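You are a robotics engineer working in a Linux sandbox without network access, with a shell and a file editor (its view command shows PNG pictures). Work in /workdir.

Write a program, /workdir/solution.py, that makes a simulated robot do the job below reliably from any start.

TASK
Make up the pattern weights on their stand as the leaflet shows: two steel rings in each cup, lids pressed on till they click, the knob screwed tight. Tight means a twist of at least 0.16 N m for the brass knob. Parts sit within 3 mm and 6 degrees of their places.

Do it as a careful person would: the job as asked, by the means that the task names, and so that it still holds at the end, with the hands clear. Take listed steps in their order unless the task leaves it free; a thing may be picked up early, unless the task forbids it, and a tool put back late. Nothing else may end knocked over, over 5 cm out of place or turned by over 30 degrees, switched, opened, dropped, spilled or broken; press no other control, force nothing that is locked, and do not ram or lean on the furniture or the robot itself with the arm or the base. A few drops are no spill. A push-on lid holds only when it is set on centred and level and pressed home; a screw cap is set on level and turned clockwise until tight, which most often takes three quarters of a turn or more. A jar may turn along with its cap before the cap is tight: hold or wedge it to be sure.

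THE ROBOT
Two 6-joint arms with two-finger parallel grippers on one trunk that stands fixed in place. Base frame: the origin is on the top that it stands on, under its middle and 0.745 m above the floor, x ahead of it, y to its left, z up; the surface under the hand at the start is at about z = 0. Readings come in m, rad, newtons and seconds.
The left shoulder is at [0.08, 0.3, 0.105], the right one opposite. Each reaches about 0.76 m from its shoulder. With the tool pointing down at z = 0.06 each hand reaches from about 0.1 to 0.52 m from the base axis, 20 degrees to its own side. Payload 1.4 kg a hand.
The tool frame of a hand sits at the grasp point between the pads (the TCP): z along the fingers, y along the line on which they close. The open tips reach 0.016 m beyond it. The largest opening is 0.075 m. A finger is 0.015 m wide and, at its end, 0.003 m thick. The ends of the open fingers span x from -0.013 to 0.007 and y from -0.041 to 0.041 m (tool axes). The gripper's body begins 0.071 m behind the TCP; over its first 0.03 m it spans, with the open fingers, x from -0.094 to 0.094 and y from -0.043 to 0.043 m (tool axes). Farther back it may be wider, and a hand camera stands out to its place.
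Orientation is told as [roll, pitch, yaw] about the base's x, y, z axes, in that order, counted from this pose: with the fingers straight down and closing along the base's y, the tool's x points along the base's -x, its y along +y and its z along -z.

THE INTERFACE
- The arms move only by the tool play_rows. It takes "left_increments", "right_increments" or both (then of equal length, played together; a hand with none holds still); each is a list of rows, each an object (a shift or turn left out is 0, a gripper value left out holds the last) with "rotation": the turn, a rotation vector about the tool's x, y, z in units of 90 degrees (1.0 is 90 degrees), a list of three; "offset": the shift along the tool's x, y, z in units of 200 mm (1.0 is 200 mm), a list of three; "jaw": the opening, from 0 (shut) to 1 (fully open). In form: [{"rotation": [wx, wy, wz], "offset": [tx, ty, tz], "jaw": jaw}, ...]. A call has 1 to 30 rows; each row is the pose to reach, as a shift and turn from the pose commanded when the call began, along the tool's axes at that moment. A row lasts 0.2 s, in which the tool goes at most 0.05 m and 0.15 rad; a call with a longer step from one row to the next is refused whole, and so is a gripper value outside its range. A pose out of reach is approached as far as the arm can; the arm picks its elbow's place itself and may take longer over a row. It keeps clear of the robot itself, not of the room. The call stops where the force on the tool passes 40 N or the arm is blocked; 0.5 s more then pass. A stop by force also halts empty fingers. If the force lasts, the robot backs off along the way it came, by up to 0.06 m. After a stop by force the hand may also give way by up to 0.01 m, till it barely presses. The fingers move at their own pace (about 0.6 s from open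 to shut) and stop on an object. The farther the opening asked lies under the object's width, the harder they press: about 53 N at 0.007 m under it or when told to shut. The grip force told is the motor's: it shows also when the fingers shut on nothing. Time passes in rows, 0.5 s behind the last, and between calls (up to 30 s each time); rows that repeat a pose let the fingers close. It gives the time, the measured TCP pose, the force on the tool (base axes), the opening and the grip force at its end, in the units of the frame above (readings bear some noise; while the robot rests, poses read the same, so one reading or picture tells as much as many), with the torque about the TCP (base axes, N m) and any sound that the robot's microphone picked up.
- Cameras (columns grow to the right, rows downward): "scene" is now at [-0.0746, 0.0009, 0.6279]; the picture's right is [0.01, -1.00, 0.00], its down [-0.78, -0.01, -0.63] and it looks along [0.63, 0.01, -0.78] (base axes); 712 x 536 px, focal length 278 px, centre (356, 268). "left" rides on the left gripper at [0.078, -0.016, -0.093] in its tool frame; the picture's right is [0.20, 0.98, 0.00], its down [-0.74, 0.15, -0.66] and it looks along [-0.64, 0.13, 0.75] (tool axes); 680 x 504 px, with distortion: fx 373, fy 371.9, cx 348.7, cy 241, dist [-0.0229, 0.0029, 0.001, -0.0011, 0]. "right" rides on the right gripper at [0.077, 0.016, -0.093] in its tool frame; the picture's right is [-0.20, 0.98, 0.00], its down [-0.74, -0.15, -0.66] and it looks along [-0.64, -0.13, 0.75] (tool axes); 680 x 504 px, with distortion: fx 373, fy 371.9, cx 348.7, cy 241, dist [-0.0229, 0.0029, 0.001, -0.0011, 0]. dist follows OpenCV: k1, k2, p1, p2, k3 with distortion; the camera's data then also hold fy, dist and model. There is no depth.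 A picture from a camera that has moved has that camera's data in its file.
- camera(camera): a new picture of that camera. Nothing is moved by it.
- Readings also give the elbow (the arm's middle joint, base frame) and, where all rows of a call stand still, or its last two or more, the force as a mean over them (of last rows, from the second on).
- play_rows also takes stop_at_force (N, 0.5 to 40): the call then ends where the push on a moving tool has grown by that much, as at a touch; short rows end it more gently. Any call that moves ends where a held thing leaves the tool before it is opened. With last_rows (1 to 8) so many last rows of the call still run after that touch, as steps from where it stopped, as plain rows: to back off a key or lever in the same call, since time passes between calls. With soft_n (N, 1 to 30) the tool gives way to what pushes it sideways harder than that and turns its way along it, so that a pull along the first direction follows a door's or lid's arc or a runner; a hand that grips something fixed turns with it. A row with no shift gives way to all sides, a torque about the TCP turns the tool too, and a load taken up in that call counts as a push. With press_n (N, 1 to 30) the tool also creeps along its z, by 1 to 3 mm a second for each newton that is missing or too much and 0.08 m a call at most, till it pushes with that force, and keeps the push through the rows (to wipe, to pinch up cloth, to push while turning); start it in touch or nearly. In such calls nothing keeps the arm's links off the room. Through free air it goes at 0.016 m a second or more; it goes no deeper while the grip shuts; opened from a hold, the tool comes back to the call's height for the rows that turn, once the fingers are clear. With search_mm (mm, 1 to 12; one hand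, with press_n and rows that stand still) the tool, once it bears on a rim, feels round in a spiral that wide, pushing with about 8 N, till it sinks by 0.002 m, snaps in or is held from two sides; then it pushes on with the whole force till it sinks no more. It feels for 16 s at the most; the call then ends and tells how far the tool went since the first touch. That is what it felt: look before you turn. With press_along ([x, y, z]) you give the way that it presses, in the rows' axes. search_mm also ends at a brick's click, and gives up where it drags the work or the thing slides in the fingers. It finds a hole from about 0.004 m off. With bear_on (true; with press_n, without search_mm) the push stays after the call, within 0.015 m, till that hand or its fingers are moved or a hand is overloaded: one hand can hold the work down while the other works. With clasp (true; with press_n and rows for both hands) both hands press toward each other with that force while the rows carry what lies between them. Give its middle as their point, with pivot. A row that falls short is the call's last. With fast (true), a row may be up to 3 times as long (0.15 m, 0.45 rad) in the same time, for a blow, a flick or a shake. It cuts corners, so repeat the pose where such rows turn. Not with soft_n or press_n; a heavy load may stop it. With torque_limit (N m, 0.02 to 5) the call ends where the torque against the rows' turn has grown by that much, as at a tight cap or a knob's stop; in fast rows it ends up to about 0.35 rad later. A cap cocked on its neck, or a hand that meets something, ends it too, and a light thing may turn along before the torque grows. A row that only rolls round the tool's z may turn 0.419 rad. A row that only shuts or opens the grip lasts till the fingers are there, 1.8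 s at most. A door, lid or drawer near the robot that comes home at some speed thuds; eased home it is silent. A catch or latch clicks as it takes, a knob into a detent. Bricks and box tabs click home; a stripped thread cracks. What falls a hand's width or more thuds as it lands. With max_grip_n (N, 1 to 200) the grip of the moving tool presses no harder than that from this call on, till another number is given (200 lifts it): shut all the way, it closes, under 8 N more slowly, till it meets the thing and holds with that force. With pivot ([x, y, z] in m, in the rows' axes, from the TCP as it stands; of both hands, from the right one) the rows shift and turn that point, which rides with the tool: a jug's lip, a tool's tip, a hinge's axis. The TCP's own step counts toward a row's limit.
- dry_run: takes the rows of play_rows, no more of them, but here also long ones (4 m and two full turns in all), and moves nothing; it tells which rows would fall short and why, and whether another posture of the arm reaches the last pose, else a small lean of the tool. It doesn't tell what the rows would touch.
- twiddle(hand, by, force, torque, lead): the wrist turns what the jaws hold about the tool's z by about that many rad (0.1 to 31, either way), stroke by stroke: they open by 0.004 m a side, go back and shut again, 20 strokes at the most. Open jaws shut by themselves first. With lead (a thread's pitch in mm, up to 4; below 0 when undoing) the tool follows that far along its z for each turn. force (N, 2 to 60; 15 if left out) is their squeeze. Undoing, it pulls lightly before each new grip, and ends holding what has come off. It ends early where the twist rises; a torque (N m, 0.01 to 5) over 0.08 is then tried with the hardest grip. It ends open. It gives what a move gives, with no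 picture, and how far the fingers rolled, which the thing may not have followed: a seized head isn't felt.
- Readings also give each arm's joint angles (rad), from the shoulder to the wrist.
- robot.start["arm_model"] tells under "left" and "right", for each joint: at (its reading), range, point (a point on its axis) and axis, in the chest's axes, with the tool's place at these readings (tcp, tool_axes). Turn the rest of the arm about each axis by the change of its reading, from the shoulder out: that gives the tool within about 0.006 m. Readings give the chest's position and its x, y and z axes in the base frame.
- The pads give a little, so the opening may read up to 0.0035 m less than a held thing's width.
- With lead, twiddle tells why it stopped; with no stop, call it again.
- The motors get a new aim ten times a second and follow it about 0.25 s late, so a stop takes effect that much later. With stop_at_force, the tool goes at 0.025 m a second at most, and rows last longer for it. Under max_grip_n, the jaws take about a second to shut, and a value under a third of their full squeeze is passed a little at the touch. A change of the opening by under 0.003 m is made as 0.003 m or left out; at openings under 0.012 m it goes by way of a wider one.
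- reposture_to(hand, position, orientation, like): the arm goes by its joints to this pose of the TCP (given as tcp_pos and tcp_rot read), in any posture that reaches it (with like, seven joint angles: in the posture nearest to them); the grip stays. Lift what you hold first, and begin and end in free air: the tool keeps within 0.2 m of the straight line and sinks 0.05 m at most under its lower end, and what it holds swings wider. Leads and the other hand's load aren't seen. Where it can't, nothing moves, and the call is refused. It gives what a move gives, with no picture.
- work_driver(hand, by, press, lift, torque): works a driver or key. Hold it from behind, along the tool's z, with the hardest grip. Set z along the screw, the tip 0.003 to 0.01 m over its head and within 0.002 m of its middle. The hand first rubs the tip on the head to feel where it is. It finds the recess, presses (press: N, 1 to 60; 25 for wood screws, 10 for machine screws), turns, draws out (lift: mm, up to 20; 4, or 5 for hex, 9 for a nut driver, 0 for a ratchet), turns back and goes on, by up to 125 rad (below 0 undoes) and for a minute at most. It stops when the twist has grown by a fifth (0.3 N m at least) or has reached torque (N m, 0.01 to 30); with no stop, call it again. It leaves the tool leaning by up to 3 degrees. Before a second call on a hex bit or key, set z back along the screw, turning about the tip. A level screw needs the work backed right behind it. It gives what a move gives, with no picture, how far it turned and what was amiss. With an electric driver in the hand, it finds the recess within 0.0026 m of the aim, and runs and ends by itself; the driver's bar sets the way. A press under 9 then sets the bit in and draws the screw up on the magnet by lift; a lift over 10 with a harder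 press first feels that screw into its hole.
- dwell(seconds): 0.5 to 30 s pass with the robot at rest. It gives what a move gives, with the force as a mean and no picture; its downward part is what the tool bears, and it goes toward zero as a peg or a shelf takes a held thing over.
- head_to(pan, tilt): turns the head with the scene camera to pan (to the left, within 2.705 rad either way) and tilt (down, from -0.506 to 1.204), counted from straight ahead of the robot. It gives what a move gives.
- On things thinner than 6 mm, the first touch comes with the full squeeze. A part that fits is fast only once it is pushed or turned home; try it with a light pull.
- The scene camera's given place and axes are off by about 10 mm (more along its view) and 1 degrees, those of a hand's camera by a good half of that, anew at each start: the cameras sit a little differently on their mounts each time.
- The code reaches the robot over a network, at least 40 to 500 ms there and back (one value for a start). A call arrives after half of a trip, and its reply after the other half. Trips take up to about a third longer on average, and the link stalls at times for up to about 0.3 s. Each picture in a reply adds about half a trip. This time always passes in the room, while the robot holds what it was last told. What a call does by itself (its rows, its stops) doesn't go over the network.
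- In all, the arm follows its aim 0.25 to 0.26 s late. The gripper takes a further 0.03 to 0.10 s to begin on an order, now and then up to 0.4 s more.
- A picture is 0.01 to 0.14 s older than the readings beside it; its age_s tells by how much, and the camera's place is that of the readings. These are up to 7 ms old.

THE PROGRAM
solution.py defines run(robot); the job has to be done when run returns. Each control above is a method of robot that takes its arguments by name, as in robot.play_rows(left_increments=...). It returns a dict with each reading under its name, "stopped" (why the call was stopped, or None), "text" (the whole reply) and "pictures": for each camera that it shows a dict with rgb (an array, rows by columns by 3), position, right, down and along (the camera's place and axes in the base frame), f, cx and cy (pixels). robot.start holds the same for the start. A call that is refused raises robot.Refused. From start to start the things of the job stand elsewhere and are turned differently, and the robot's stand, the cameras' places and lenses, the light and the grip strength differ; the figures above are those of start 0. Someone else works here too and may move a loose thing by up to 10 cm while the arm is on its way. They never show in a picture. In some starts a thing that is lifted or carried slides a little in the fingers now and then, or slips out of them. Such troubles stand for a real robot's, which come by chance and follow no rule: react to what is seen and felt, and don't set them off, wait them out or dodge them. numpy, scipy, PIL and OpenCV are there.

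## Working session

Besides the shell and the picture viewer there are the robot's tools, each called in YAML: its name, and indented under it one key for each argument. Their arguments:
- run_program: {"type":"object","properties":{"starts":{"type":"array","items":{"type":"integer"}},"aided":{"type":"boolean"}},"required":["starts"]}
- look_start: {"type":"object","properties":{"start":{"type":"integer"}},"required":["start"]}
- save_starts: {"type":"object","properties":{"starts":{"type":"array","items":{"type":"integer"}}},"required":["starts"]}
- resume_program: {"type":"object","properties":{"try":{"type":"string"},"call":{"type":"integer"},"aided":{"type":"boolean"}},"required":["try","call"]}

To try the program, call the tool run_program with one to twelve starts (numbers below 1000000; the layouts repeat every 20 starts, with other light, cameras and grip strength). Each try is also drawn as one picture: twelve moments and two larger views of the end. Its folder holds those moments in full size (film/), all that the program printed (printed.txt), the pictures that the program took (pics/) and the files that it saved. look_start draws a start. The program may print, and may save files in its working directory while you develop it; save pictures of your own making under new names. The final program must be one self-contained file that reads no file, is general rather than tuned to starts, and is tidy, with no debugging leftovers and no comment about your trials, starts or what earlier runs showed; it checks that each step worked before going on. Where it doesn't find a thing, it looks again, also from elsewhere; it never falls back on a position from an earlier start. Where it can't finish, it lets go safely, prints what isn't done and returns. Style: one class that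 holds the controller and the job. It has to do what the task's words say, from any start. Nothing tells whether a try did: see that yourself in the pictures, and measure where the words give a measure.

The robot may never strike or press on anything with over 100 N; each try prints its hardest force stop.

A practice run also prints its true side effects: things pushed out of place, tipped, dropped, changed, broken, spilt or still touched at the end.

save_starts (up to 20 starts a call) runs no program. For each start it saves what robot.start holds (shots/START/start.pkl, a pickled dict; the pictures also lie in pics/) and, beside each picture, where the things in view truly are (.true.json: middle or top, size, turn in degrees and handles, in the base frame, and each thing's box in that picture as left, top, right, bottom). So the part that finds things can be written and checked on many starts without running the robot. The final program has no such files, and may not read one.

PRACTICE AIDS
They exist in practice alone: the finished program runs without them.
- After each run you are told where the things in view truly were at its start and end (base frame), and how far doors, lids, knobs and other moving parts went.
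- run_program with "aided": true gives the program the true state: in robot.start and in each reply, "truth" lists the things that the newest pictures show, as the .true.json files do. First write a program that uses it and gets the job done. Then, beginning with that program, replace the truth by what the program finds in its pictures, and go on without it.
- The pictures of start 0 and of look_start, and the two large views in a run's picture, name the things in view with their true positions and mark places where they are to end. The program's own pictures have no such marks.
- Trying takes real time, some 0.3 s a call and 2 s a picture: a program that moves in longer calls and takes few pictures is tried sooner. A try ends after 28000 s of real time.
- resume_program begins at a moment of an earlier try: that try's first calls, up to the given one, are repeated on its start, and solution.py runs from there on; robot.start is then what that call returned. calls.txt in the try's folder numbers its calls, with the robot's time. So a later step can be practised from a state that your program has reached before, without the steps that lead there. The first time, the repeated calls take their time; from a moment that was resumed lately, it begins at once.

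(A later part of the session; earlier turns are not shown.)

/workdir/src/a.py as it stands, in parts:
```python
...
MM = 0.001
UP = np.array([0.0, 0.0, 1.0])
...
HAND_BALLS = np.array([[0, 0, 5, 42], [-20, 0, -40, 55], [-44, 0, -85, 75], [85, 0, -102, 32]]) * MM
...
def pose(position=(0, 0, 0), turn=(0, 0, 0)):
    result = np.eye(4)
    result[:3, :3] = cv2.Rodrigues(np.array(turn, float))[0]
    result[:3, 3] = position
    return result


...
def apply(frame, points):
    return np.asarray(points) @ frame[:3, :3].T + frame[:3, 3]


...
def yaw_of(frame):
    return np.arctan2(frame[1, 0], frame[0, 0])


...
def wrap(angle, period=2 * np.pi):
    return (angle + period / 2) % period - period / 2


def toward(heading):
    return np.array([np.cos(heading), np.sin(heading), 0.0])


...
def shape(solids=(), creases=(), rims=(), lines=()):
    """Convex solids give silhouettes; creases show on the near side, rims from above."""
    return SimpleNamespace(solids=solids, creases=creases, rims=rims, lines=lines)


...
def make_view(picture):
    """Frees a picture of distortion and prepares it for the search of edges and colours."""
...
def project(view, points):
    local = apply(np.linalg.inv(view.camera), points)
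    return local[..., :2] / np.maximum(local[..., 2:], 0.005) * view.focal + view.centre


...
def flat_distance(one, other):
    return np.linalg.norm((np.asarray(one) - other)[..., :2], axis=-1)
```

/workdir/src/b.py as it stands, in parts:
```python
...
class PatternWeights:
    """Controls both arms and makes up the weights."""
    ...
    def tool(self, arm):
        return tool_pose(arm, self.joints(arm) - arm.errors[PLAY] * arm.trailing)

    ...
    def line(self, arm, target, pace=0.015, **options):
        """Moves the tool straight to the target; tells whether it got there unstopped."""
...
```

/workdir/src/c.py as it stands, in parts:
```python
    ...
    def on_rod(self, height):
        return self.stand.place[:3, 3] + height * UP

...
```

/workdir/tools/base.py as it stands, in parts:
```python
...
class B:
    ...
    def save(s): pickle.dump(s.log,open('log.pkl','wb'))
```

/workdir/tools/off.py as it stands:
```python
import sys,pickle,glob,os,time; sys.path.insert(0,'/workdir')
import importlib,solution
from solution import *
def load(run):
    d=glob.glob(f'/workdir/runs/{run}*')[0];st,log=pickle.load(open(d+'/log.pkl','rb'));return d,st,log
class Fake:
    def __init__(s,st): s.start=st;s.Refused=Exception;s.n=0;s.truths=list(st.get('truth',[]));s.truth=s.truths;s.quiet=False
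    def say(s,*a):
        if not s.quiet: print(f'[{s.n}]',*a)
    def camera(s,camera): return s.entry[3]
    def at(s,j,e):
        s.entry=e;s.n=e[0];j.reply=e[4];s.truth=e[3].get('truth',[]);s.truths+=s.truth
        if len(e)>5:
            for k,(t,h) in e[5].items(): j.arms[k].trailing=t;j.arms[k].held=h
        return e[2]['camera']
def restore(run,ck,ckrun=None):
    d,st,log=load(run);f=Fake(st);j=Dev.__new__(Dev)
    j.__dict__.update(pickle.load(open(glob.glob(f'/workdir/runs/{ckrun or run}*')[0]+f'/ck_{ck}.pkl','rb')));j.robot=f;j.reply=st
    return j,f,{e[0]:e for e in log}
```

```bash
cd /workdir; echo; cut -c1-230 runs/037_start6/log.txt
```

```text
[10] mount left 0.87 [ -7.3   3.9   2.    6.4 -11.   -4.8   2.    0.4   0.2   0.4   0.8   0.4]
[10]  parts white lid:1.00 purple lid:0.83
[10] sight left 2 deg [ 0.  -0.  -0.  -0.3  2.8  0.9] mm [-1.1 -5.7  0.4] jit [-0.  0.  0.  0. -0.  0.]
[12]  parts purple cup:1.00 wooden lid:0.99 wooden cup:0.94 white lid:0.95 purple lid:1.00
[12] sight left 5 deg [ 0.1  0.3 -1.2  1.   3.1 -2.9] mm [-0.6 -8.4 -2.9] jit [-0.1  0.   0.   0.4  0.4  0.6]
[15]  parts purple cup:0.89 purple lid:0.93 white lid:0.99 wooden lid:0.99
[15] sight left 4 deg [ 0.1  0.  -1.7  1.7  3.6 -2.2] mm [ 0.6 -9.1 -5.8] jit [-0.3 -0.   0.  -0.4  0.7 -1. ]
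[17]  parts purple cup:0.96 wooden lid:1.00 wooden cup:0.96 white lid:0.98 purple lid:0.94
[17] sight left 5 deg [ 0.1  0.1 -1.7  1.7  3.6 -2.4] mm [ 0.3 -9.1 -5.6] jit [-0.  -0.1  0.  -0.2  0.3 -0.2]
[19] sight left 1 deg [ 0.1 -0.1 -1.7  1.8  3.6 -2.8] mm [ 0.7 -9.5 -6.1] jit [-0.   0.   0.1 -0.1 -1.1 -0. ]
[21] sight left 1 deg [ 0.1  0.  -1.7  1.6  3.7 -3. ] mm [ 0.1 -9.7 -5.3] jit [-0.1 -0.1  0.  -0.2 -0.2 -0.7]
[23] sight left 1 deg [ 0.1  0.  -1.6  1.5  3.6 -3.3] mm [ 0.  -9.8 -5. ] jit [-0.   0.1 -0.   0.3 -0.6 -0.3]
[27] mount right 0.90 [-1.6  4.1 -3.6  2.2  7.8 -2.6  2.   0.4  0.2  0.4  0.8  0.4]
[27]  parts ring:0.92 ring:1.00 ring:0.97 ring:0.83 ring:0.94 ring:0.97 knob:0.85
[27] sight right 7 deg [-0.  -0.1 -0.1 -2.8 -0.   0.2] mm [-9.5 -0.2  2.2] jit [ 0.  0.  0. -0. -0. -0.]
[29]  parts ring:0.91 pincushion:0.92 ring:0.91 ring:0.90 ring:0.97 ring:0.91 ring:0.93
[29] sight right 7 deg [ 0.1  0.1 -0.6 -3.3 -0.7  5.7] mm [-12.2  -5.4   0.4] jit [-0.1 -0.   0.   0.1 -0.   0.4]
[31]  parts ring:0.87 ring:0.84 ring:0.97 ring:0.95 ring:0.91 pincushion:0.94
[31] sight right 6 deg [ 0.1  0.1 -2.  -2.  -1.1  5.2] mm [-12.  -6.  -6.] jit [-0.3  0.1  0.1  0.1  0.9 -1.4]
[34]  parts ring:0.89 ring:0.99 ring:0.86 ring:0.93 knob:0.88
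[34] sight right 4 deg [ 0.1 -0.2 -1.8 -2.1 -1.2  5.6] mm [-11.7  -6.6  -6.1] jit [-0.1 -0.1 -0.1  0.6  0.2 -0.9]
[37] sight right 1 deg [ 0.2 -0.2 -1.8 -2.  -1.2  5.6] mm [-11.7  -8.7  -6.3] jit [-0.  -0.  -0.1 -0.8 -0.   0. ]
[39] sight right 1 deg [ 0.2 -0.2 -1.7 -2.1 -1.2  5.6] mm [-11.8  -8.6  -5.9] jit [-0.  -0.  -0.1 -1.1  0.1  0.1]
[42] sight right 1 deg [ 0.4  0.1 -1.4 -2.6 -1.3  5.6] mm [-13.5 -10.2  -3.6] jit [-0.2 -0.1 -0.2 -1.7  2.  -0.3]
[43]   map white lid [305.9 250.9] [0.9 1.9] -0.3
[43]   map purple lid [313.3 343.2] [1.3 2.2] -0.5
[43]   map purple cup [205.9 258.5] [0.9 1.5] -0.5
[43]   map wooden lid [298.8 159. ] [0.8 1. ] -0.4
[43]   map wooden cup [213.  350.7] [1.  1.7] -0.7
[43]   map ring [ 330.5 -208.9] [2.5 0.1] -21.4
[43]   map ring [ 226.1 -265.2] [ 3.1 -1.2] -20.6
[43]   map ring [ 308.  -350.7] [3.  0.3] -20.6
[43]   map ring [ 214.8 -336.3] [ 3.8 -1.3] -20.6
[43]   map ring [ 237.1 -193.6] [ 3.1 -0.6] -20.8
[43]   map ring [ 319.3 -279.8] [2.3 0.2] -21.7
[43]   map knob [ 204.1 -404.8] [ 4.1 -0.8] -21.4
[43]   map pincushion [ 297.2 -418.8] [3.2 0.2] -21.0
[43]   map weight stand [250.5 -23.7] [2.5 0.3] -0.3
[43] checkpoint calibrated 118.7
[48]    seek white cup [257. 257.  16.] [[ 212.  178.   16.]
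 [ 374.  298.   16.]
 [ 140.  348.   16.]
 [ 376.  124.   16.]
 [  70.  224.   16.]
 [ 442.  192.   16.]
 [ 454.  280.   16.]
 [ 208.   58.   16.]
 [ 302.   52.   16.]
 [ 510.  258.   16.]
 [  50.   10.   16.]
 [ 194.  -88.   16.]
 [ 290.  -96.   16.]
 [ 604.  382.   16.]
 [ 586.  512.   16.]
 [ 552.  552.   16.]
 [ 442. -186.   16.]
 [  64. -210.   16.]
 [  86. -496.   16.]
 [ 418. -680.   16.]
 [ 472. -680.   16.]
 [ 474. -680.   16.]
 [ 476. -680.   16.]
 [ 478. -680.   16.]
 [ 480. -680.   16.]
 [ 482. -680.   16.]
 [ 484. -680.   16.]
 [ 486. -680.   16.]
 [ 488. -680.   16.]
 [ 490. -680.   16.]
 [ 492. -680.   16.]
 [ 494. -680.   16.]
 [ 496. -680.   16.]
 [ 498. -680.   16.]
 [ 500. -680.   16.]
 [ 502. -680.   16.]
 [ 504. -680.   16.]
 [ 506. -680.   16.]
 [ 508. -680.   16.]
 [ 510. -680.   16.]
 [ 512. -680.   16.]
 [ 514. -680.   16.]
 [ 516. -680.   16.]
 [ 518. -680.   16.]
 [ 520. -680.   16.]
 [ 522. -680.   16.]
 [ 524. -680.   16.]
 [ 526. -680.   16.]
 [ 528. -680.   16.]
 [ 530. -680.   16.]
 [ 532. -680.   16.]
 [ 534. -680.   16.]
 [ 536. -680.   16.]
 [ 538. -680.   16.]
 [ 540. -680.   16.]
 [ 542. -680.   16.]
 [ 544. -680.   16.]
 [ 546. -680.   16.]
 [ 548. -680.   16.]
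 [ 550. -680.   16.]
 [ 552. -680.   16.]
 [ 554. -680.   16.]
 [ 556. -680.   16.]
 [ 558. -680.   16.]
 [ 560. -680.   16.]
 [ 562. -680.   16.]]
[51]  parts white cup:0.95 purple cup:0.98 wooden cup:0.84 white lid:0.95 wooden lid:0.99
[54]  parts white lid:0.99 white cup:0.97 purple cup:0.87 wooden lid:1.00
[56]    fetch white cup left [199.  165.9   4.5] 0.85 -4
[62]   hover white cup q 0.81 [1.6 0.5 0.9] blend [1.2 0.4 0.9]
[65]   settle 3 [ 0.5 -1.   0.6]
[66]   grip lag (fwd,left,up) [-0.2  1.2 -1.8] tip z 19.6 [0.0, 0.7, 1.0]
[73]   settle 3 [-5.9 -4.2  6. ]
[75]   view left q 0.69/217 0.75/63 d [-10.7  -8.7  16.5] stand [6.  1.5 1.5] tilt 0.6
[75]   view right q 0.61/41 0.91/176 d [-8.6 -2.7 16.6] stand [-5.2 -0.8 -0.1] tilt 0.6
[75]   aim [-11.4  -6.8  17.7] bias [5.2 0.9 1.3] in_hand [15.2 -0.6 25.3] true [('stand', 248, -24, 83, -94.0, 0)] [('cup', 236, -31, 196, -154.0, 1)]
[78]   settle 3 [-4.4 -4.1  4.2]
[80]   view left q 0.68/219 0.70/61 d [-5.9 -5.7 16.1] stand [7.5 0.9 0.8] tilt 1.2
[80]   view right q 0.45/44 0.90/165 d [-0.7 -0.8 14.4] stand [-6.  -1.4  0.1] tilt 1.4
[80]   aim [-6.  -5.6 16.2] bias [6.5 1.6 1.5] in_hand [15.2 -0.6 25.4] true [('stand', 248, -24, 83, -94.0, 0)] [('cup', 242, -29, 195, -154.0, 1)]
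[83]   settle 3 [-1.3 -2.8  2.7]
[85]   view left q 0.75/219 0.67/61 d [-1.  -3.7 15. ] stand [7.6 1.7 0.8] tilt 0.7
[85]   view right q 0.48/42 0.92/166 d [ 4.7  2.6 12.9] stand [-6.5 -1.8  0.1] tilt 0.8
[85]   aim [-1.2 -3.4 15. ] bias [6.8 2.1 1.3] in_hand [15.2 -0.1 25.4] true [('stand', 248, -24, 83, -94.0, 0)] [('cup', 247, -27, 195, -153.0, 1)]
[88]   settle 3 [-0.3 -1.6  2.2]
[90]   view left q 0.76/219 0.68/63 d [ 0.3 -2.6 13.7] stand [7.7 2.  1.1] tilt 0.6
[90]   view right q 0.57/44 0.88/166 d [ 5.5  3.9 12.4] stand [-6.  -1.8 -0. ] tilt 0.9
[90]   aim [-0.2 -2.  14. ] bias [6.9 2.2 1.7] in_hand [15.1  0.  25.5] true [('stand', 248, -24, 83, -94.0, 0)] [('cup', 247, -26, 193, -152.0, 1)]
[92] end 253.5 144.92383575439453
```

```bash
cd /workdir; tail -8 runs/037_start6/calls.txt | cut -c1-300; sed -n '73,80p' runs/037_start6/calls.txt | cut -c1-200; grep -v "^ \[" runs/037_start13/log.txt | sed -n '/checkpoint calibrated/,$p' | cut -c1-220; tail -5 runs/037_start13/calls.txt | cut -c1-300
```

```text
85 230.5 s camera
86 235.8 s play_rows
87 240.5 s play_rows
88 245.1 s play_rows
89 245.3 s camera
90 245.7 s camera
91 251.2 s play_rows
92 253.5 s play_rows
73 199.1 s play_rows
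74 199.2 s camera
75 199.7 s camera
76 205.2 s play_rows
77 209.9 s play_rows
78 214.5 s play_rows
79 214.7 s camera
80 215.1 s camera
[42] checkpoint calibrated 111.8
[47]    seek white cup [352. 413.  16.] [[ 310.  336.   16.]
[50]  parts white cup:0.96 purple cup:0.98 white lid:0.95 purple lid:1.00
[53]  parts purple cup:0.96 white cup:0.94 purple lid:0.99 wooden lid:0.97
[55]    fetch white cup left [300.3 332.4   3.7] 0.85 57
[60]   hover white cup q 0.87 [-1.7  0.4  2.1] blend [-0.9  1.6  1.1]
[63]   settle 3 [-1.2  0.4 -1.9]
[64]   grip lag (fwd,left,up) [ 0.4  0.5 -1. ] tip z 19.7 [0.7, 0.4, 0.7]
[68]   settle 1 [ 0.6  0.8 -0.5]
[70]   view left q 0.75/208 0.84/64 d [ 0.9  0.9 10. ] stand [ 0.2 -0.6  1.9] tilt 1.0
[70]   view right q 0.72/76 0.93/192 d [-1.9 -0.7 12.4] stand [1.1 2.5 0.6] tilt 0.9
[70]   aim [-0.8  0.9 11.1] bias [1.8 0.4 1.2] in_hand [16.9  0.4 26. ] true [('stand', 341, 146, 83, -94.0, 0)] [('cup', 340, 146, 190, -151.0, 1)]
[73]   settle 3 [ 0.9 -1.2  0. ]
[74]   lower True lag [-0.8 -0.  -1.5] tip z 169.8 [1.0, 0.0, 0.7]
[75]   lower True lag [-0.   0.2 -0.8] tip z 157.5 [0.9, -0.5, 0.7]
[76]   ! play_rows {'stop_at_force': 10} None ['left hand out of reach, approached as far as the arm can: row 4 (row 4: the arm would meet the other arm; short by 0.008 m and 0.0 rad)']
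[76]   lower False lag [-0.4  0.9 70.2] tip z 134.1 [0.9, -0.2, 0.8]
[77]   ! play_rows {} None ['heard: thud']
[79]   ! play_rows {} None ['left hand out of reach, approached as far as the arm can: row 1 (row 1: the arm would meet the other arm; short by 0.008 m and 0.0 rad)']
[82]   inspect q 0.97/147 [ 0.4 -0.4  0.2] yaw 3.6 tilt 0.2 [('stand', 341, 146, 83, -94.0, 0)] [('stand', 341, 146, 83, -94.0, 0), ('cup', 341, 145, 37, -150.0, 0)]
[82] checkpoint white cup 224.0
[82]    fetch ring right [ 292.9 -195.5    5. ] 0.7 24
[86]   hover ring q 0.76 [1.2 0.1 0.4] blend [ 0.7 -0.   0.5]
[88]   settle 2 [-0.4 -0.6  0.1]
[89]   ! play_rows {'stop_at_force': 10} stopped in row 3 (right hand): the force on the tool changed by as much as was asked; the commanded pose now lies on the row's line, as far along as the tool got []
[89]   grip lag (fwd,left,up) [ 3.6 -1.   1.2] tip z 6.9 [0.4, 0.7, 0.7]
[90]   hover ring q 0.84 [-1.2 -0.3  1.5] blend [0.4 0.1 0.7]
[90]    ahead [-4.9  1.3  0. ]
[93]   settle 2 [0.1 0.2 0.1]
[94]   grip lag (fwd,left,up) [ 0.2 -1.2 -0.6] tip z 6.3 [-3.1, -1.0, 5.6]
[95]   hover ring q 0.77 [-0.5 -0.5 -0.8] blend [-0.4 -0.4 -0.6]
[95]    ahead [-1.7  1.1 -0. ]
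[102]   settle 3 [ 1.  -0.6 -1.3]
[104]   view right q 0.92/115 0.81/117 d [-0.1  0.2  8. ] stand [0.6 1.5 1.9] tilt 0.3
[104]   view left q 0.66/29 0.93/161 d [-1.   0.4  9.8] stand [ 0.8 -1.7  0.4] tilt 0.3
[104]   aim [0.  0.2 8.8] bias [ 0.6 -0.   2.1] in_hand [ 7.5  0.7 15.3] true [('stand', 341, 146, 83, -94.0, 0)] [('ring', 341, 146, 178, -67.0, 1)]
[105]   lower True lag [-0.1 -0.4 -4.1] tip z 153.7 [1.3, 2.3, -0.6]
[106]   lower True lag [-0.3 -1.1 -4.4] tip z 140.5 [0.7, 2.1, -0.2]
[107]   lower True lag [-0.1 -1.  -2.8] tip z 78.4 [0.8, 0.8, 0.3]
[113]   inspect q 0.94/152 [-0.2  0.5  0.5] yaw 4.1 tilt 0.5 [('stand', 341, 146, 83, -94.0, 0)] [('stand', 341, 146, 83, -94.0, 0), ('ring', 341, 145, 32, -68.0, 0), ('cup', 341, 145, 37, -150.0, 0)]
[113]   inspect q 1.00/16 [-0.1  0.   0.8] yaw -0.6 tilt 0.1 [('stand', 341, 146, 83, -94.0, 0)] [('stand', 341, 146, 83, -94.0, 0), ('ring', 341, 145, 32, -68.0, 0), ('cup', 341, 145, 37, -150.0, 0)]
[113] checkpoint ring 305.4
[113]    fetch ring right [ 306.  -124.7    5. ] 0.7 35
[117]   hover ring q 0.65 [-1.1  0.2  0.5] blend [-0.3  0.5  0. ]
[120]   settle 3 [-0.3  0.4 -0.2]
[121]   grip lag (fwd,left,up) [3.3 1.  0.5] tip z 5.7 [-1.2, -0.8, 3.5]
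[122]   hover ring q 0.77 [-1.9 -0.3  0.8] blend [-0.2  0.5  0.2]
[122]    ahead [-4.7 -0.3  0. ]
[124]   settle 1 [-0.3  0.8 -0.8]
[125]   grip lag (fwd,left,up) [2.6 1.3 0.1] tip z 5.9 [-1.2, -0.4, 3.2]
[126]   hover ring q 0.76 [-0.2 -0.9  0.2] blend [ 0.3 -0.5  0. ]
[126]    ahead [-3.4 -1.9  0. ]
[128]   settle 1 [-0.3  0.3  0.5]
[129]   grip lag (fwd,left,up) [ 1.2 -0.3 -0. ] tip z 5.9 [-1.6, -0.4, 2.1]
[130]   hover ring q 0.77 [ 0.7 -0.5  0.2] blend [ 0.5 -0.6  0.2]
[130]    ahead [-0.6 -0.6  0. ]
[135]   settle 2 [-0.2 -2.  -0.6]
[137]   view right q 0.97/114 0.81/121 d [-2.3 -0.7  9.5] stand [0.7 1.3 1.6] tilt 0.5
[137]   view left q 0.70/30 0.93/161 d [-2.5 -1.3 10.8] stand [ 0.9 -1.6  0.5] tilt 0.6
[137]   aim [-2.5 -1.3 10.3] bias [ 2.  -0.   1.3] in_hand [ 6.9  0.6 15.7] true [('stand', 341, 146, 83, -94.0, 0)] [('ring', 339, 145, 179, -78.0, 1)]
[140]   settle 3 [-0.9  0.3  3.9]
[141]   lower True lag [-0.9  0.1 -6.1] tip z 150.8 [0.4, 1.3, -0.8]
[142]   lower True lag [-0.5  0.3 -5.9] tip z 138.0 [1.3, 2.2, 0.2]
[143]   lower True lag [-0.7 -0.  -1.6] tip z 78.5 [1.6, 1.5, -0.8]
[149]   inspect q 0.92/149 [-0.4  1.2  0.6] yaw 3.8 tilt 0.4 [('stand', 341, 146, 83, -94.0, 0)] [('ring', 342, 145, 32, -68.0, 0), ('cup', 341, 146, 37, -150.0, 0), ('ring', 341, 146, 40, -76.0, 0)]
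[149]   inspect q 1.00/22 [-0.8  0.9  0.7] yaw -0.6 tilt 0.2 [('stand', 341, 146, 83, -94.0, 0)] [('ring', 342, 145, 32, -68.0, 0), ('cup', 341, 146, 37, -150.0, 0), ('ring', 341, 146, 40, -76.0, 0)]
[149] checkpoint ring 403.3
[149]    fetch white lid left [404.9 419.3   4.4] 0.76 56
[155]   hover white lid q 1.00 [-1.3  0.4  1.8] blend [-0.6  1.4  0.9]
[156]   settle 1 [ 0.1  0.1 -0.4]
[157]   grip lag (fwd,left,up) [-0.6  1.   0.1] tip z 12.4 [-0.1, 0.3, 0.0]
[162]   settle 1 [ 1.5 -0.6  1.9]
[164]   view left q 0.79/136 0.81/77 d [-0.1 -0.8 13.7] stand [ 0.6 -0.9  1.5] tilt 0.9
[164]   view right q 0.81/52 0.91/197 d [-0.8 -2.7 14.4] stand [0.7 2.9 0.6] tilt 0.8
[164]   aim [ 0.5 -0.7 13.6] bias [ 1.6 -0.1  1.5] in_hand [ 8.8 -0.1 21. ] true [('stand', 341, 146, 83, -94.0, 0)] [('lid', 341, 145, 185, -150.0, 1)]
[165]   lower True lag [-0.   0.2  0.9] tip z 163.3 [-0.5, -0.5, 0.2]
[166]   lower True lag [0.3 0.9 1.8] tip z 151.2 [0.1, -0.8, -0.2]
[167]   lower True lag [-1.   2.5  0.4] tip z 74.3 [-0.3, 1.0, 0.9]
[170]   ! play_rows {} None ['left hand out of reach, approached as far as the arm can: row 3 (row 3: the arm would meet the other arm; short by 0.016 m and 0.0 rad)']
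[173]   inspect q 0.77/100 [-0.1  0.1  2.8] yaw 4.0 tilt 0.3 [('stand', 341, 146, 83, -94.0, 0)] [('cup', 341, 146, 37, -150.0, 0), ('ring', 341, 146, 40, -76.0, 0), ('lid', 341, 146, 53, -150.0, 0)]
[173]   press right 0.92 1.008577280153597 (19, 22, 25, 28)
[178]   settle 1 [-0.5  0.9  1.1]
[179]   ! play_rows {} None ['heard: snap']
[181] checkpoint white lid 482.0
[181]    fetch wooden cup left [308.9 516.5   5. ] 0.76 57
[185]   hover wooden cup q 0.87 [-0.6  0.2  0.8] blend [-0.3  0.7  0.4]
[188]   settle 3 [-0.7  0.1 -1.7]
[189]   grip lag (fwd,left,up) [-0.   0.7 -0.2] tip z 21.1 [0.4, 0.2, 0.9]
[193]   settle 1 [-0.3  0.9 -0.8]
[195]   view left q 0.82/212 0.83/59 d [-0.   0.8  9.8] stand [ 0.9 -0.3  1.6] tilt 0.9
[195]   view right q 0.85/81 0.93/174 d [-2.1 -0.6 10.9] stand [0.9 2.7 1. ] tilt 1.1
[195]   aim [-1.3  0.7 10.3] bias [1.6 0.8 1.7] in_hand [15.5  0.5 27. ] true [('stand', 341, 146, 83, -94.0, 0)] [('cup', 339, 146, 190, -151.0, 1)]
[198]   settle 3 [-0.8 -0.1 -0.6]
[199]   lower True lag [-0.6 -1.  -1.4] tip z 170.2 [1.6, 0.0, 0.4]
[200]   lower True lag [-0.6  0.2 -1. ] tip z 157.6 [1.3, -1.8, 1.0]
[201]   lower True lag [-2.4  0.3 -1.8] tip z 74.8 [1.2, 0.1, 1.5]
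[204]   ! play_rows {} None ['left hand out of reach, approached as far as the arm can: row 2 (row 2: the arm would meet the other arm; short by 0.005 m and 0.0 rad)']
[207]   inspect q 0.99/162 [ 0.6 -0.3  1.3] yaw 3.5 tilt 0.6 [('stand', 341, 146, 83, -94.0, 0)] [('ring', 341, 146, 40, -76.0, 0), ('lid', 341, 146, 53, -150.0, 0), ('cup', 342, 145, 73, -151.0, 0)]
[207] checkpoint wooden cup 559.6
[207]    fetch ring right [318.9 -54.    5. ] 0.7 44
[212] end 574.9 333.5169451236725
208 563.1 s play_rows
209 566.3 s play_rows
210 567.9 s play_rows
211 573.3 s play_rows
212 574.9 s play_rows
```

```bash
cd /workdir; cat > my/q.py <<'E'
import sys; sys.path.insert(0,'tools')
from off import *
np.set_printoptions(precision=3)
j,f,log=restore('037_start6',43)
for n in (62,74,79,84,89):
    r=log[n][4];print(n,r['left_joint angles'],r['left_tcp_pos'],r['left_tcp_rot'],r['left_force'],r['left_torque'],r['right_joint angles'])
print(log[89][4]['text'])
E
python3 my/q.py; python3 - <<'E'
from PIL import Image
a=Image.open('/workdir/runs/037_start6/film.png');print(a.size)
import os;print(sorted(os.listdir('/workdir/runs/037_start6/film')))
E
```

```text
62 [1.29, -0.731, 0.0, 2.628, 0.867, 2.3, 1.121] [0.1823, 0.1688, 0.0642] [-0.089, -0.801, 0.012] [0.8, -0.7, 1.2] [0.01, 0.05, -0.03] [0.86, -0.38, 0.0, 1.845, 1.147, 1.538, -0.18]
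74 [1.026, -0.229, 0.0, 1.89, 0.618, 1.461, 0.009] [0.2319, -0.02, 0.2106] [-0.122, -0.861, -1.012] [-13.3, 3.7, 3.2] [-0.47, -1.3, -0.49] [0.817, -0.365, 0.0, 1.847, 1.126, 1.7, -0.117]
79 [0.998, -0.227, 0.0, 1.897, 0.604, 1.44, 0.007] [0.2387, -0.0177, 0.2093] [-0.138, -0.866, -0.99] [-15.8, 2.5, 2.6] [-0.36, -1.54, -0.57] [0.813, -0.354, 0.0, 1.848, 1.105, 1.716, -0.103]
84 [0.997, -0.229, 0.0, 1.906, 0.595, 1.463, 0.007] [0.2429, -0.0157, 0.2078] [-0.115, -0.869, -0.986] [-17.1, 1.4, 3.2] [-0.25, -1.7, -0.56] [0.81, -0.349, 0.0, 1.852, 1.098, 1.723, -0.099]
89 [0.991, -0.23, 0.0, 1.909, 0.595, 1.464, 0.017] [0.2439, -0.0143, 0.2071] [-0.126, -0.866, -0.963] [-17.7, -0.1, 4.9] [-0.22, -1.69, -0.56] [0.808, -0.347, 0.0, 1.854, 1.094, 1.724, -0.098]
time: 245.1
left_tcp_pos: [0.2439, -0.0143, 0.2071]
left_tcp_rot: [-0.126, -0.866, -0.963]
left_force: [-17.7, -0.1, 4.9]
left_torque: [-0.22, -1.69, -0.56]
left_opening: 0.0553
left_gripper_force: 38.8
left_joint angles: [0.991, -0.23, 0.0, 1.909, 0.595, 1.464, 0.017]
left_elbow: [0.0381, 0.334, 0.3622]
right_tcp_pos: [0.2581, -0.1353, 0.2027]
right_tcp_rot: [-0.209, -0.524, 0.92]
right_force: [16.5, -0.1, -4.2]
right_torque: [-0.34, 1.68, -1.35]
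right_opening: 0.074
right_gripper_force: 0.1
right_joint angles: [0.808, -0.347, 0.0, 1.854, 1.094, 1.724, -0.098]
right_elbow: [0.012, -0.35, 0.3531]
left joints allow a turn about the tool's z of: [2.269, -1.92]
chest position: [-0.0001, -0.0, 0.105]
chest axes: [[1.0, 0.0, 0.0], [0.0, 1.0, 0.0], [0.0, 0.0, 1.0]]
head pan, tilt: [-0.026, 1.012]
(1280, 1000)
['00_0s.png', '01_15s.png', '02_28s.png', '03_53s.png', '04_79s.png', '05_92s.png', '06_119s.png', '07_127s.png', '08_155s.png', '09_190s.png', '10_215s.png', '11_254s.png']
```

```bash
cd /workdir; python3 - <<'E'
from PIL import Image
import glob
fs=['runs/037_start6/film/10_215s.png','runs/037_start6/film/11_254s.png',sorted(glob.glob('runs/037_start13/film/*'))[-1]]
ims=[Image.open(f).convert('RGB') for f in fs];print(ims[0].size)
w=520;ims=[i.resize((w,int(w*i.size[1]/i.size[0]))) for i in ims]
o=Image.new('RGB',(w*3,ims[0].size[1]))
for k,i in enumerate(ims):o.paste(i,(k*w,0))
o.save('my/t.png')
E
```

```text
(640, 400)
```

View /workdir/my/t.png

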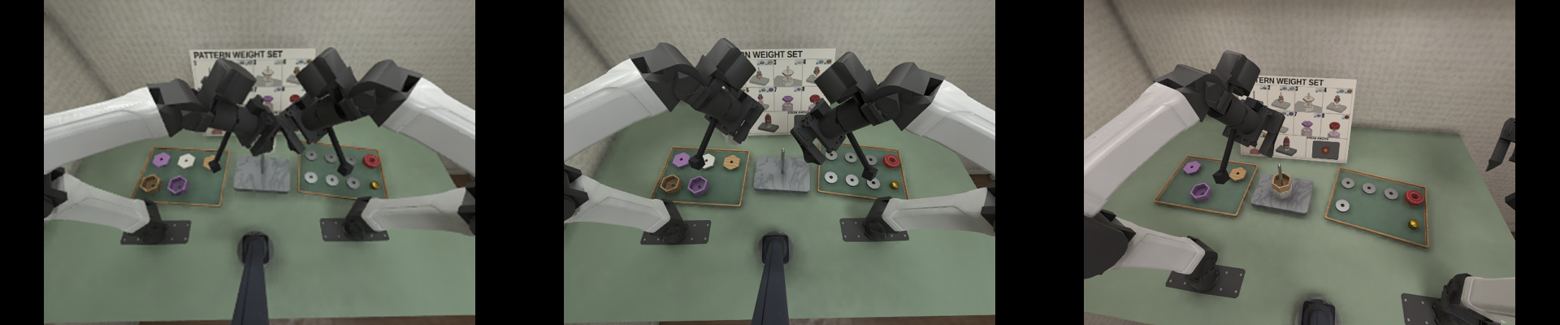

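```bash
cd /workdir; cat > my/q.py <<'E'
import sys; sys.path.insert(0,'tools')
from off import *
np.set_printoptions(precision=3)
d,st,log=load('037_start6')
j=PatternWeights(Fake(st))
for a in j.arms.values(): print(apply(np.linalg.inv(a.tool),a.points)*1e3, a.axes@a.tool[:3,:3])
v=make_view(st['pictures']['scene'])
K=4
im=cv2.resize(st['pictures']['scene']['rgb'][:,:,::-1],None,fx=K,fy=K,interpolation=cv2.INTER_CUBIC)
a=j.arms['right'];T=j.tool(a)
box=np.array(list(product((-94,6),(-94,94),(-71,-101))))*MM
P=project(v,apply(T,box))*K+K/2
for i in range(8):
    for k in range(i):
        if bin(i^k).count('1')==1: cv2.line(im,tuple(P[i].astype(int).tolist()),tuple(P[k].astype(int).tolist()),(0,255,255),1)
c=project(v,T[:3,3])*K
x,y=c.astype(int);cv2.imwrite('my/a.png',im[max(y-450,0):y+200,x-250:x+400])
j,f,log=restore('037_start6',43)
A=cv2.imread('my/a.png');B=log[90][3]['pictures']['right']['rgb'][::-1,::-1,::-1];B=cv2.resize(B,(int(B.shape[1]*A.shape[0]/B.shape[0]),A.shape[0]))
cv2.imwrite('my/t.png',np.hstack([A,B]))
E
python3 my/q.py
```

```text
[[ 337.065    5.772   65.448]
 [ 317.464    5.311   24.358]
 [ 206.99     2.799 -215.417]
 [ -43.972   -0.407 -240.339]
 [ -83.491   -0.47  -166.318]
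 [ -44.032    0.025 -131.035]] [[-0.01   0.005  1.   ]
 [-0.012  1.    -0.005]
 [-0.012  1.    -0.005]
 [-0.012  1.    -0.005]
 [-1.    -0.012  0.   ]
 [-0.     0.    -1.   ]]
[[ 334.283    1.824   73.921]
 [ 315.437    2.14    32.478]
 [ 206.129    3.916 -207.875]
 [ -44.05     1.036 -240.336]
 [ -83.536   -0.51  -166.327]
 [ -44.022    0.016 -130.996]] [[ 0.028  0.014 -1.   ]
 [-0.013  1.     0.013]
 [-0.013  1.     0.013]
 [-0.013  1.     0.013]
 [ 1.     0.013  0.   ]
 [ 0.     0.     1.   ]]
```

View /workdir/my/t.png

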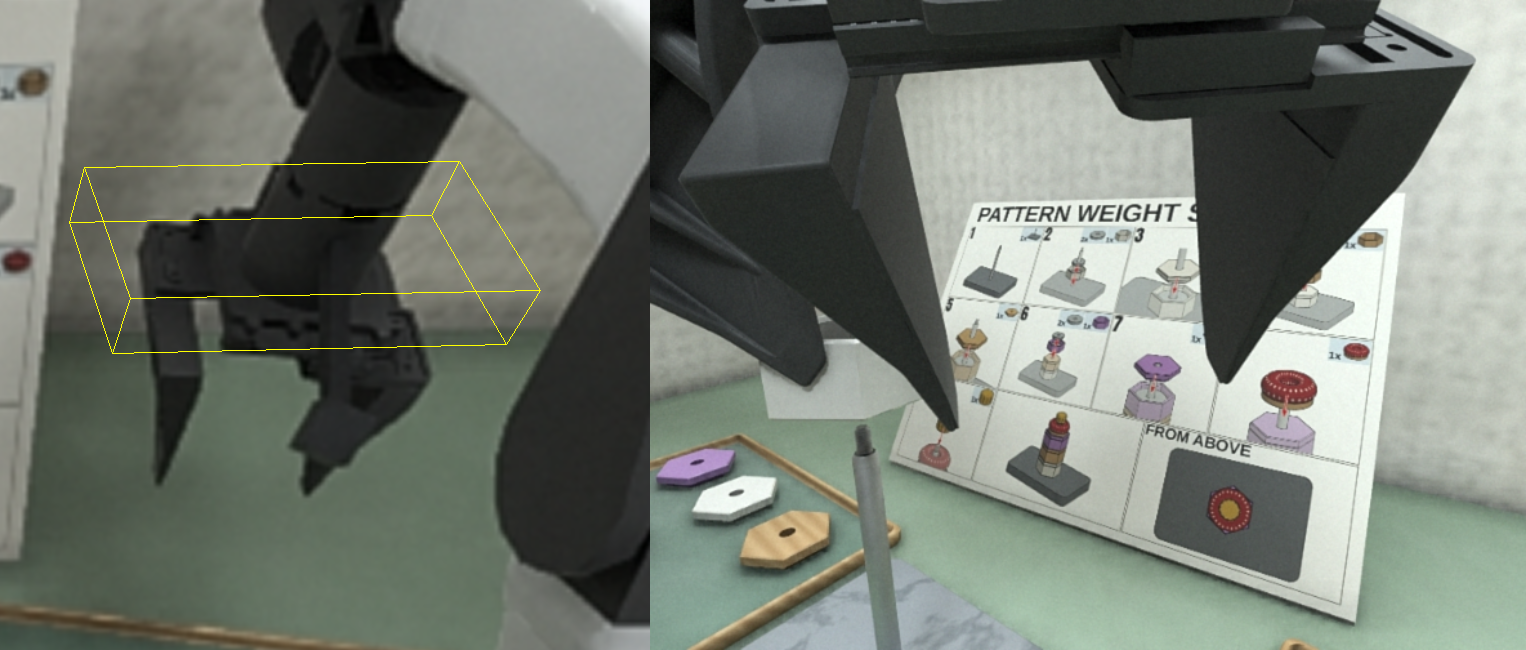

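```bash
cd /workdir; cat > my/q.py <<'E'
import sys; sys.path.insert(0,'tools')
from off import *
np.set_printoptions(precision=3)
def gap(A,B):
    a,b=apply(A,HAND_BALLS[:,:3]),apply(B,HAND_BALLS[:,:3])
    return np.linalg.norm(a[:,None]-b,axis=2)-HAND_BALLS[:,3]-HAND_BALLS[:,3:]
for run,ck,ns in (('037_start13',42,(70,104,164,195)),('037_start6',43,(75,90)),('037_start2',47,None),('032',450,(441,))):
    j,f,log=restore(run,ck)
    if ns is None: ns=[n for n in log if n>47 and n-1 in log][:3]
    for n in ns:
        j.reply=log[n][4];L,R=(j.tool(a) for a in j.arms.values())
        print(run,n,[ (T[:3,3]-j.on_rod(0),round(np.degrees(wrap(yaw_of(T)+np.pi))),round(np.arccos(-T[2,2]),2)) for T in (L,R)])
        W,O=(L,R) if flat_distance(L[:3,3],j.on_rod(0))<.05 else (R,L);h=yaw_of(W)+np.pi
        print('    ',[round(gap(pose(dz*UP-b*toward(h))@W,O).min(),3) for dz,b in ((0,0),(-.03,0),(-.06,0),(-.12,0),(-.09,0),(-.08,.04))])
E
python3 my/q.py; grep -n "meet" runs/037_start2/log.txt | cut -c1-200;  grep -v "^ \[" runs/037_start2/log.txt | sed -n '/checkpoint calibrated/,$p' | cut -c1-200
```

```text
037_start13 70 [(array([-0.007,  0.001,  0.207]), -1, np.float64(0.85)), (array([-0.06 , -0.122,  0.237]), 59, np.float64(0.61))]
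     [np.float64(-0.01), np.float64(-0.0), np.float64(0.004), np.float64(0.017), np.float64(0.007), np.float64(0.007)]
037_start13 104 [(array([-0.138,  0.031,  0.238]), -6, np.float64(0.6)), (array([-0.002, -0.003,  0.192]), 58, np.float64(0.71))]
     [np.float64(0.003), np.float64(0.013), np.float64(0.015), np.float64(0.032), np.float64(0.02), np.float64(0.018)]
037_start13 164 [(array([-0.006, -0.   ,  0.201]), 0, np.float64(0.77)), (array([-0.063, -0.129,  0.235]), 58, np.float64(0.58))]
     [np.float64(-0.003), np.float64(0.008), np.float64(0.013), np.float64(0.026), np.float64(0.016), np.float64(0.012)]
037_start13 195 [(array([-0.007,  0.001,  0.207]), -1, np.float64(0.76)), (array([-0.06 , -0.128,  0.237]), 58, np.float64(0.6))]
     [np.float64(-0.003), np.float64(0.006), np.float64(0.013), np.float64(0.023), np.float64(0.015), np.float64(0.012)]
037_start6 75 [(array([-0.011,  0.002,  0.212]), -64, np.float64(0.86)), (array([-0.012, -0.106,  0.213]), 49, np.float64(0.61))]
     [np.float64(-0.008), np.float64(-0.003), np.float64(0.007), np.float64(0.026), np.float64(0.019), np.float64(0.049)]
037_start6 90 [(array([0.001, 0.008, 0.208]), -61, np.float64(0.87)), (array([-0.003, -0.104,  0.21 ]), 47, np.float64(0.62))]
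     [np.float64(-0.005), np.float64(-0.0), np.float64(0.01), np.float64(0.029), np.float64(0.022), np.float64(0.051)]
037_start2 62 [(array([-0.006,  0.008,  0.206]), -52, np.float64(0.85)), (array([-0.066, -0.119,  0.237]), 55, np.float64(0.61))]
     [np.float64(0.024), np.float64(0.033), np.float64(0.039), np.float64(0.049), np.float64(0.041), np.float64(0.067)]
037_start2 148 [(array([-0.062,  0.072,  0.215]), -40, np.float64(0.6)), (array([-0.003, -0.004,  0.192]), 55, np.float64(0.78))]
     [np.float64(-0.028), np.float64(-0.018), np.float64(-0.01), np.float64(-0.001), np.float64(-0.01), np.float64(0.015)]
037_start2 153 [(array([-0.062,  0.072,  0.215]), -40, np.float64(0.6)), (array([-0.006, -0.009,  0.197]), 55, np.float64(0.79))]
     [np.float64(-0.025), np.float64(-0.017), np.float64(-0.008), np.float64(0.001), np.float64(-0.006), np.float64(0.02)]
032 441 [(array([-0.019,  0.14 ,  0.234]), -76, np.float64(0.6)), (array([-0.002, -0.007,  0.198]), 60, np.float64(0.69))]
     [np.float64(0.031), np.float64(0.04), np.float64(0.045), np.float64(0.055), np.float64(0.048), np.float64(0.081)]
[47] checkpoint calibrated 115.1
[47]    fetch white cup left [235.5 268.8   5. ] 0.85 58
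[52]   hover white cup q 0.80 [-0.7  4.1  0.4] blend [-1.4  1.9  1. ]
[54]   settle 2 [ 0.2 -0.5 -0.3]
[55]   grip lag (fwd,left,up) [-0.1  1.2 -1.1] tip z 21.0 [-0.3, 0.0, 0.8]
[60]   settle 1 [-0.9  1.  -0.6]
[62]   view right q 0.70/186 0.89/83 d [-1.2  1.9  9.2] stand [-1.  -1.4  2.4] tilt 0.8
[62]   view right q 0.86/83 0.95/196 d [-1.6  0.8 10.2] stand [1.5 0.4 0.3] tilt 1.9
[62]   aim [-1.   1.8  9.5] bias [ 0.3 -0.4  1.7] in_hand [17.4  0.4 25.9] true [('stand', 324, 78, 83, -85.0, 0)] [('cup', 322, 79, 188, 158.0, 2)]
[65]   settle 3 [ 0.6  1.5 -0.7]
[66]   lower True lag [ 0.2  0.5 -1.3] tip z 170.9 [0.6, 0.2, 0.8]
[67]   lower True lag [-0.1  0.7 -0. ] tip z 159.2 [1.4, -1.0, 0.6]
[68]   lower True lag [-0.6 -0.2  0.2] tip z 64.6 [-0.3, -0.3, 0.5]
[73]   inspect q 0.91/144 [-0.7 -2.1  0.9] yaw 2.7 tilt 0.8 [('stand', 324, 78, 83, -85.0, 0)] [('stand', 324, 78, 83, -85.0, 0), ('cup', 324, 77, 37, 158.0, 0)]
[73] checkpoint white cup 190.1
[73]    fetch ring right [ 293.5 -104.5    5. ] 0.7 40
[78]   hover ring q 0.64 [-2.3  0.3  2.1] blend [-0.3  1.5  0.7]
[80]   settle 2 [-1.  -0.2 -0.5]
[81]   grip lag (fwd,left,up) [4.1 0.3 0.6] tip z 6.5 [0.6, -0.7, 2.4]
[82]   hover ring q 0.72 [-1.1 -2.5  0.5] blend [ 0.6 -1.3 -0.1]
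[82]    ahead [-7.9 -1.5 -0. ]
[84]   settle 1 [-0.   0.8 -0.1]
[85]   grip lag (fwd,left,up) [ 2.3  0.2 -0. ] tip z 6.5 [-0.4, 0.0, 1.3]
[86]   hover ring q 0.67 [ 3.2  1.9 -0.4] blend [0.4 0.2 0.4]
[86]    ahead [-0.2 -0.7 -0. ]
[88]   ! play_rows {} stopped in row 5 (right hand): the held thing left the tool; the commanded pose is now the measured one []
[88]    TAKE FAILED 0.0232
[94]    seek ring [ 293.3 -104.9    6.5] [[ 284. -122.   16.]
[97]  parts ring:0.89 ring:0.91 ring:0.82 ring:0.79 ring:0.85
[99]  parts ring:0.79 ring:0.81 ring:0.83 ring:0.90 ring:0.95 pincushion:0.86 ring:0.95 knob:0.97
[101]    fetch ring right [ 279.5 -174.6    4. ] 0.7 30
[105]   hover ring q 0.61 [-4.8 -1.5  3.8] blend [0.4 0.5 0.8]
[106]   settle 1 [-0.1  1.  -0.1]
[107]   grip lag (fwd,left,up) [4.4 1.2 1.7] tip z 6.6 [-2.2, -0.8, 3.9]
[108]   hover ring q 0.67 [-0.9 -0.7  1.5] blend [ 0.5 -0.1  0.9]
[108]    ahead [-6.7 -1.3 -0. ]
[111]   settle 2 [-0.2 -0.1 -0.8]
[112]   grip lag (fwd,left,up) [3.7 1.1 0.2] tip z 6.9 [0.3, -1.8, 3.2]
[113]   hover ring q 0.68 [-2.9 -0.7  0.1] blend [-0.5  0.1 -0.4]
[113]    ahead [-7.4 -0.3 -0. ]
[115]   settle 1 [0.1 1.  0.6]
[116]   grip lag (fwd,left,up) [ 3.1  1.2 -0. ] tip z 7.0 [-1.5, -0.8, 3.7]
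[117]   hover ring q 0.64 [ 3.4  2.  -0.8] blend [0.1 0.6 0.1]
[117]    ahead [-2.4 -0.7 -0. ]
[118]    TAKE FAILED 0.0597
[122]    seek ring [ 275.3 -175.1    6.9] [[ 276. -188.   16.]
[124]  parts ring:0.82 ring:0.93 ring:0.78 ring:0.90 ring:0.87 pincushion:0.83 ring:0.97
[126]  parts ring:0.84 ring:0.82 ring:0.94 ring:0.98 ring:0.80 knob:0.84
[127]    fetch ring right [ 263.1 -245.2    5.3] 0.76 -12
[131]   hover ring q 0.70 [-4.2  1.2  2.5] blend [-0.  -0.4  0.5]
[132]   settle 1 [-0.1 -0.7 -0.7]
[133]   ! play_rows {'stop_at_force': 10} stopped in row 3 (right hand): the force on the tool changed by as much as was asked; the commanded pose now lies on the row's line, as far along as the tool 
[133]   grip lag (fwd,left,up) [3.4 2.  1.8] tip z 7.7 [0.3, -1.1, -0.3]
[134]   hover ring q 0.69 [-7.6  3.3  1.8] blend [-0.4  0.3  0.1]
[134]    ahead [-12.2  -0.5  -0. ]
[138]   settle 3 [-0.5 -0.3 -0.9]
[139]   grip lag (fwd,left,up) [ 1.6  1.3 -0. ] tip z 7.8 [0.0, -0.7, 3.0]
[140]   hover ring q 0.75 [ 7.3 -2.4 -1.4] blend [0.6 0.2 0. ]
[140]    ahead [ 0.1 -1.2 -0.1]
[146]   settle 2 [ 1.6  0.6 -0.6]
[148]   view right q 0.86/97 0.78/109 d [2.3 2.9 8.9] stand [1.1 2.1 1. ] tilt 0.2
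[148]   view left q 0.86/37 0.87/194 d [3.  6.2 8.5] stand [ 0.1 -1.2  1.1] tilt 0.4
[148]   aim [4.2 5.1 8.2] bias [-2.6 -3.6  3.4] in_hand [ 6.   0.5 16.2] true [('stand', 324, 78, 83, -85.0, 0)] [('ring', 328, 83, 177, -35.0, 1)]
[151]   settle 3 [0.7 0.2 1.3]
[153]   view right q 0.84/99 0.82/101 d [-1.9 -1.2 13.2] stand [1.3 2.2 1.8] tilt 0.3
[153]   view left q 0.88/41 0.88/196 d [-0.6  1.8 13.2] stand [ 0.2 -1.3  1.1] tilt 0.4
[153]   aim [ 0.2  1.1 12.7] bias [-2.  -3.8  4. ] in_hand [ 5.6  0.7 16.6] true [('stand', 324, 78, 83, -85.0, 0)] [('ring', 323, 79, 182, -35.0, 1)]
[156]   settle 3 [0.3 0.5 0.8]
[157]   lower True lag [-0.2 -0.5 -1.3] tip z 158.1 [0.3, 1.5, 0.2]
[158]   lower True lag [-0.4 -0.5 -1.1] tip z 145.3 [0.3, 1.0, -0.3]
[159]   lower True lag [-1.2 -0.   1.6] tip z 76.2 [-0.5, 0.8, -0.2]
[165]   inspect q 0.93/150 [-0.3  1.1  0.3] yaw 3.5 tilt 0.9 [('stand', 324, 78, 83, -85.0, 0)] [('stand', 324, 78, 83, -85.0, 0), ('ring', 324, 77, 32, -35.0, 0), ('cup', 324, 77, 37, 158.0, 0)]
[165]   inspect q 0.00/0 [-323.8  -78.2  -27.6] yaw 25.3 tilt 0.0 [('stand', 324, 78, 83, -85.0, 0)] [('stand', 324, 78, 83, -85.0, 0), ('ring', 324, 77, 32, -35.0, 0), ('cup', 324, 77, 37, 158.0, 0)]
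[167]   inspect q 0.89/149 [-0.3  0.7  0.1] yaw 3.3 tilt 1.1 [('stand', 324, 78, 83, -85.0, 0)] [('stand', 324, 78, 83, -85.0, 0), ('ring', 324, 77, 32, -35.0, 0), ('cup', 324, 77, 37, 158.0, 0)]
[167]   inspect q 0.00/0 [-323.8  -78.2  -27.4] yaw 25.3 tilt 0.0 [('stand', 324, 78, 83, -85.0, 0)] [('stand', 324, 78, 83, -85.0, 0), ('ring', 324, 77, 32, -35.0, 0), ('cup', 324, 77, 37, 158.0, 0)]
[169]   inspect q 0.95/147 [ 0.3  0.6 -0.1] yaw 3.4 tilt 0.5 [('stand', 324, 78, 83, -85.0, 0)] [('stand', 324, 78, 83, -85.0, 0), ('ring', 324, 77, 32, -35.0, 0), ('cup', 324, 77, 37, 158.0, 0)]
[169]   inspect q 0.00/0 [-323.8  -78.2  -27.2] yaw 25.3 tilt 0.0 [('stand', 324, 78, 83, -85.0, 0)] [('stand', 324, 78, 83, -85.0, 0), ('ring', 324, 77, 32, -35.0, 0), ('cup', 324, 77, 37, 158.0, 0)]
[171] end 443.8 242.1441309452057
```

```bash
cd /workdir; cat tools/ov.py; python3 - <<'E'
import cv2,numpy as np
ims=[]
for n in (78,82,86,113,134,140):
    im=cv2.imread(f'/workdir/runs/037_start2/o{n:03d}.jpg');h,w=im.shape[:2]
    g=(im[...,1].astype(int)-im[...,0]-im[...,2]>120);ys,xs=np.nonzero(g);cx,cy=int(np.median(xs)),int(np.median(ys))
    ims.append(im[max(cy-190,0):max(cy-190,0)+380,max(cx-250,0):max(cx-250,0)+500])
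cv2.imwrite('/workdir/my/t.png',np.vstack([np.hstack(ims[:3]),np.hstack(ims[3:])]))
E
```

```text
import sys,glob,cv2,numpy as np
d=glob.glob(f'/workdir/runs/{sys.argv[1]}*')[0];cols=int(sys.argv[2]);w=int(sys.argv[3]);ims=[]
for a in sys.argv[4:]:
    for f in sorted(glob.glob(f'{d}/{a}*.jpg')+glob.glob(f'{d}/{a}*.png')):
        im=cv2.imread(f)
        if '/pics/' in f and 'scene' not in f: im=im[::-1,::-1]
        im=cv2.resize(im,(w,w*504//680),interpolation=cv2.INTER_AREA);cv2.putText(im,f.split('/')[-1][:-4],(5,15),0,.5,(0,255,255),1);ims.append(im)
while len(ims)%cols: ims.append(ims[0]*0)
cv2.imwrite('/workdir/my/t.png',np.vstack([np.hstack(ims[i:i+cols]) for i in range(0,len(ims),cols)]))
numpy/_core/fromnumeric.py:3860: RuntimeWarning: Mean of empty slice.
  return _methods._mean(a, axis=axis, dtype=dtype,
numpy/_core/_methods.py:144: RuntimeWarning: invalid value encountered in scalar divide
  ret = ret.dtype.type(ret / rcount)
Traceback (most recent call last):
  File "<stdin>", line 5, in <module>
ValueError: cannot convert float NaN to integer
```

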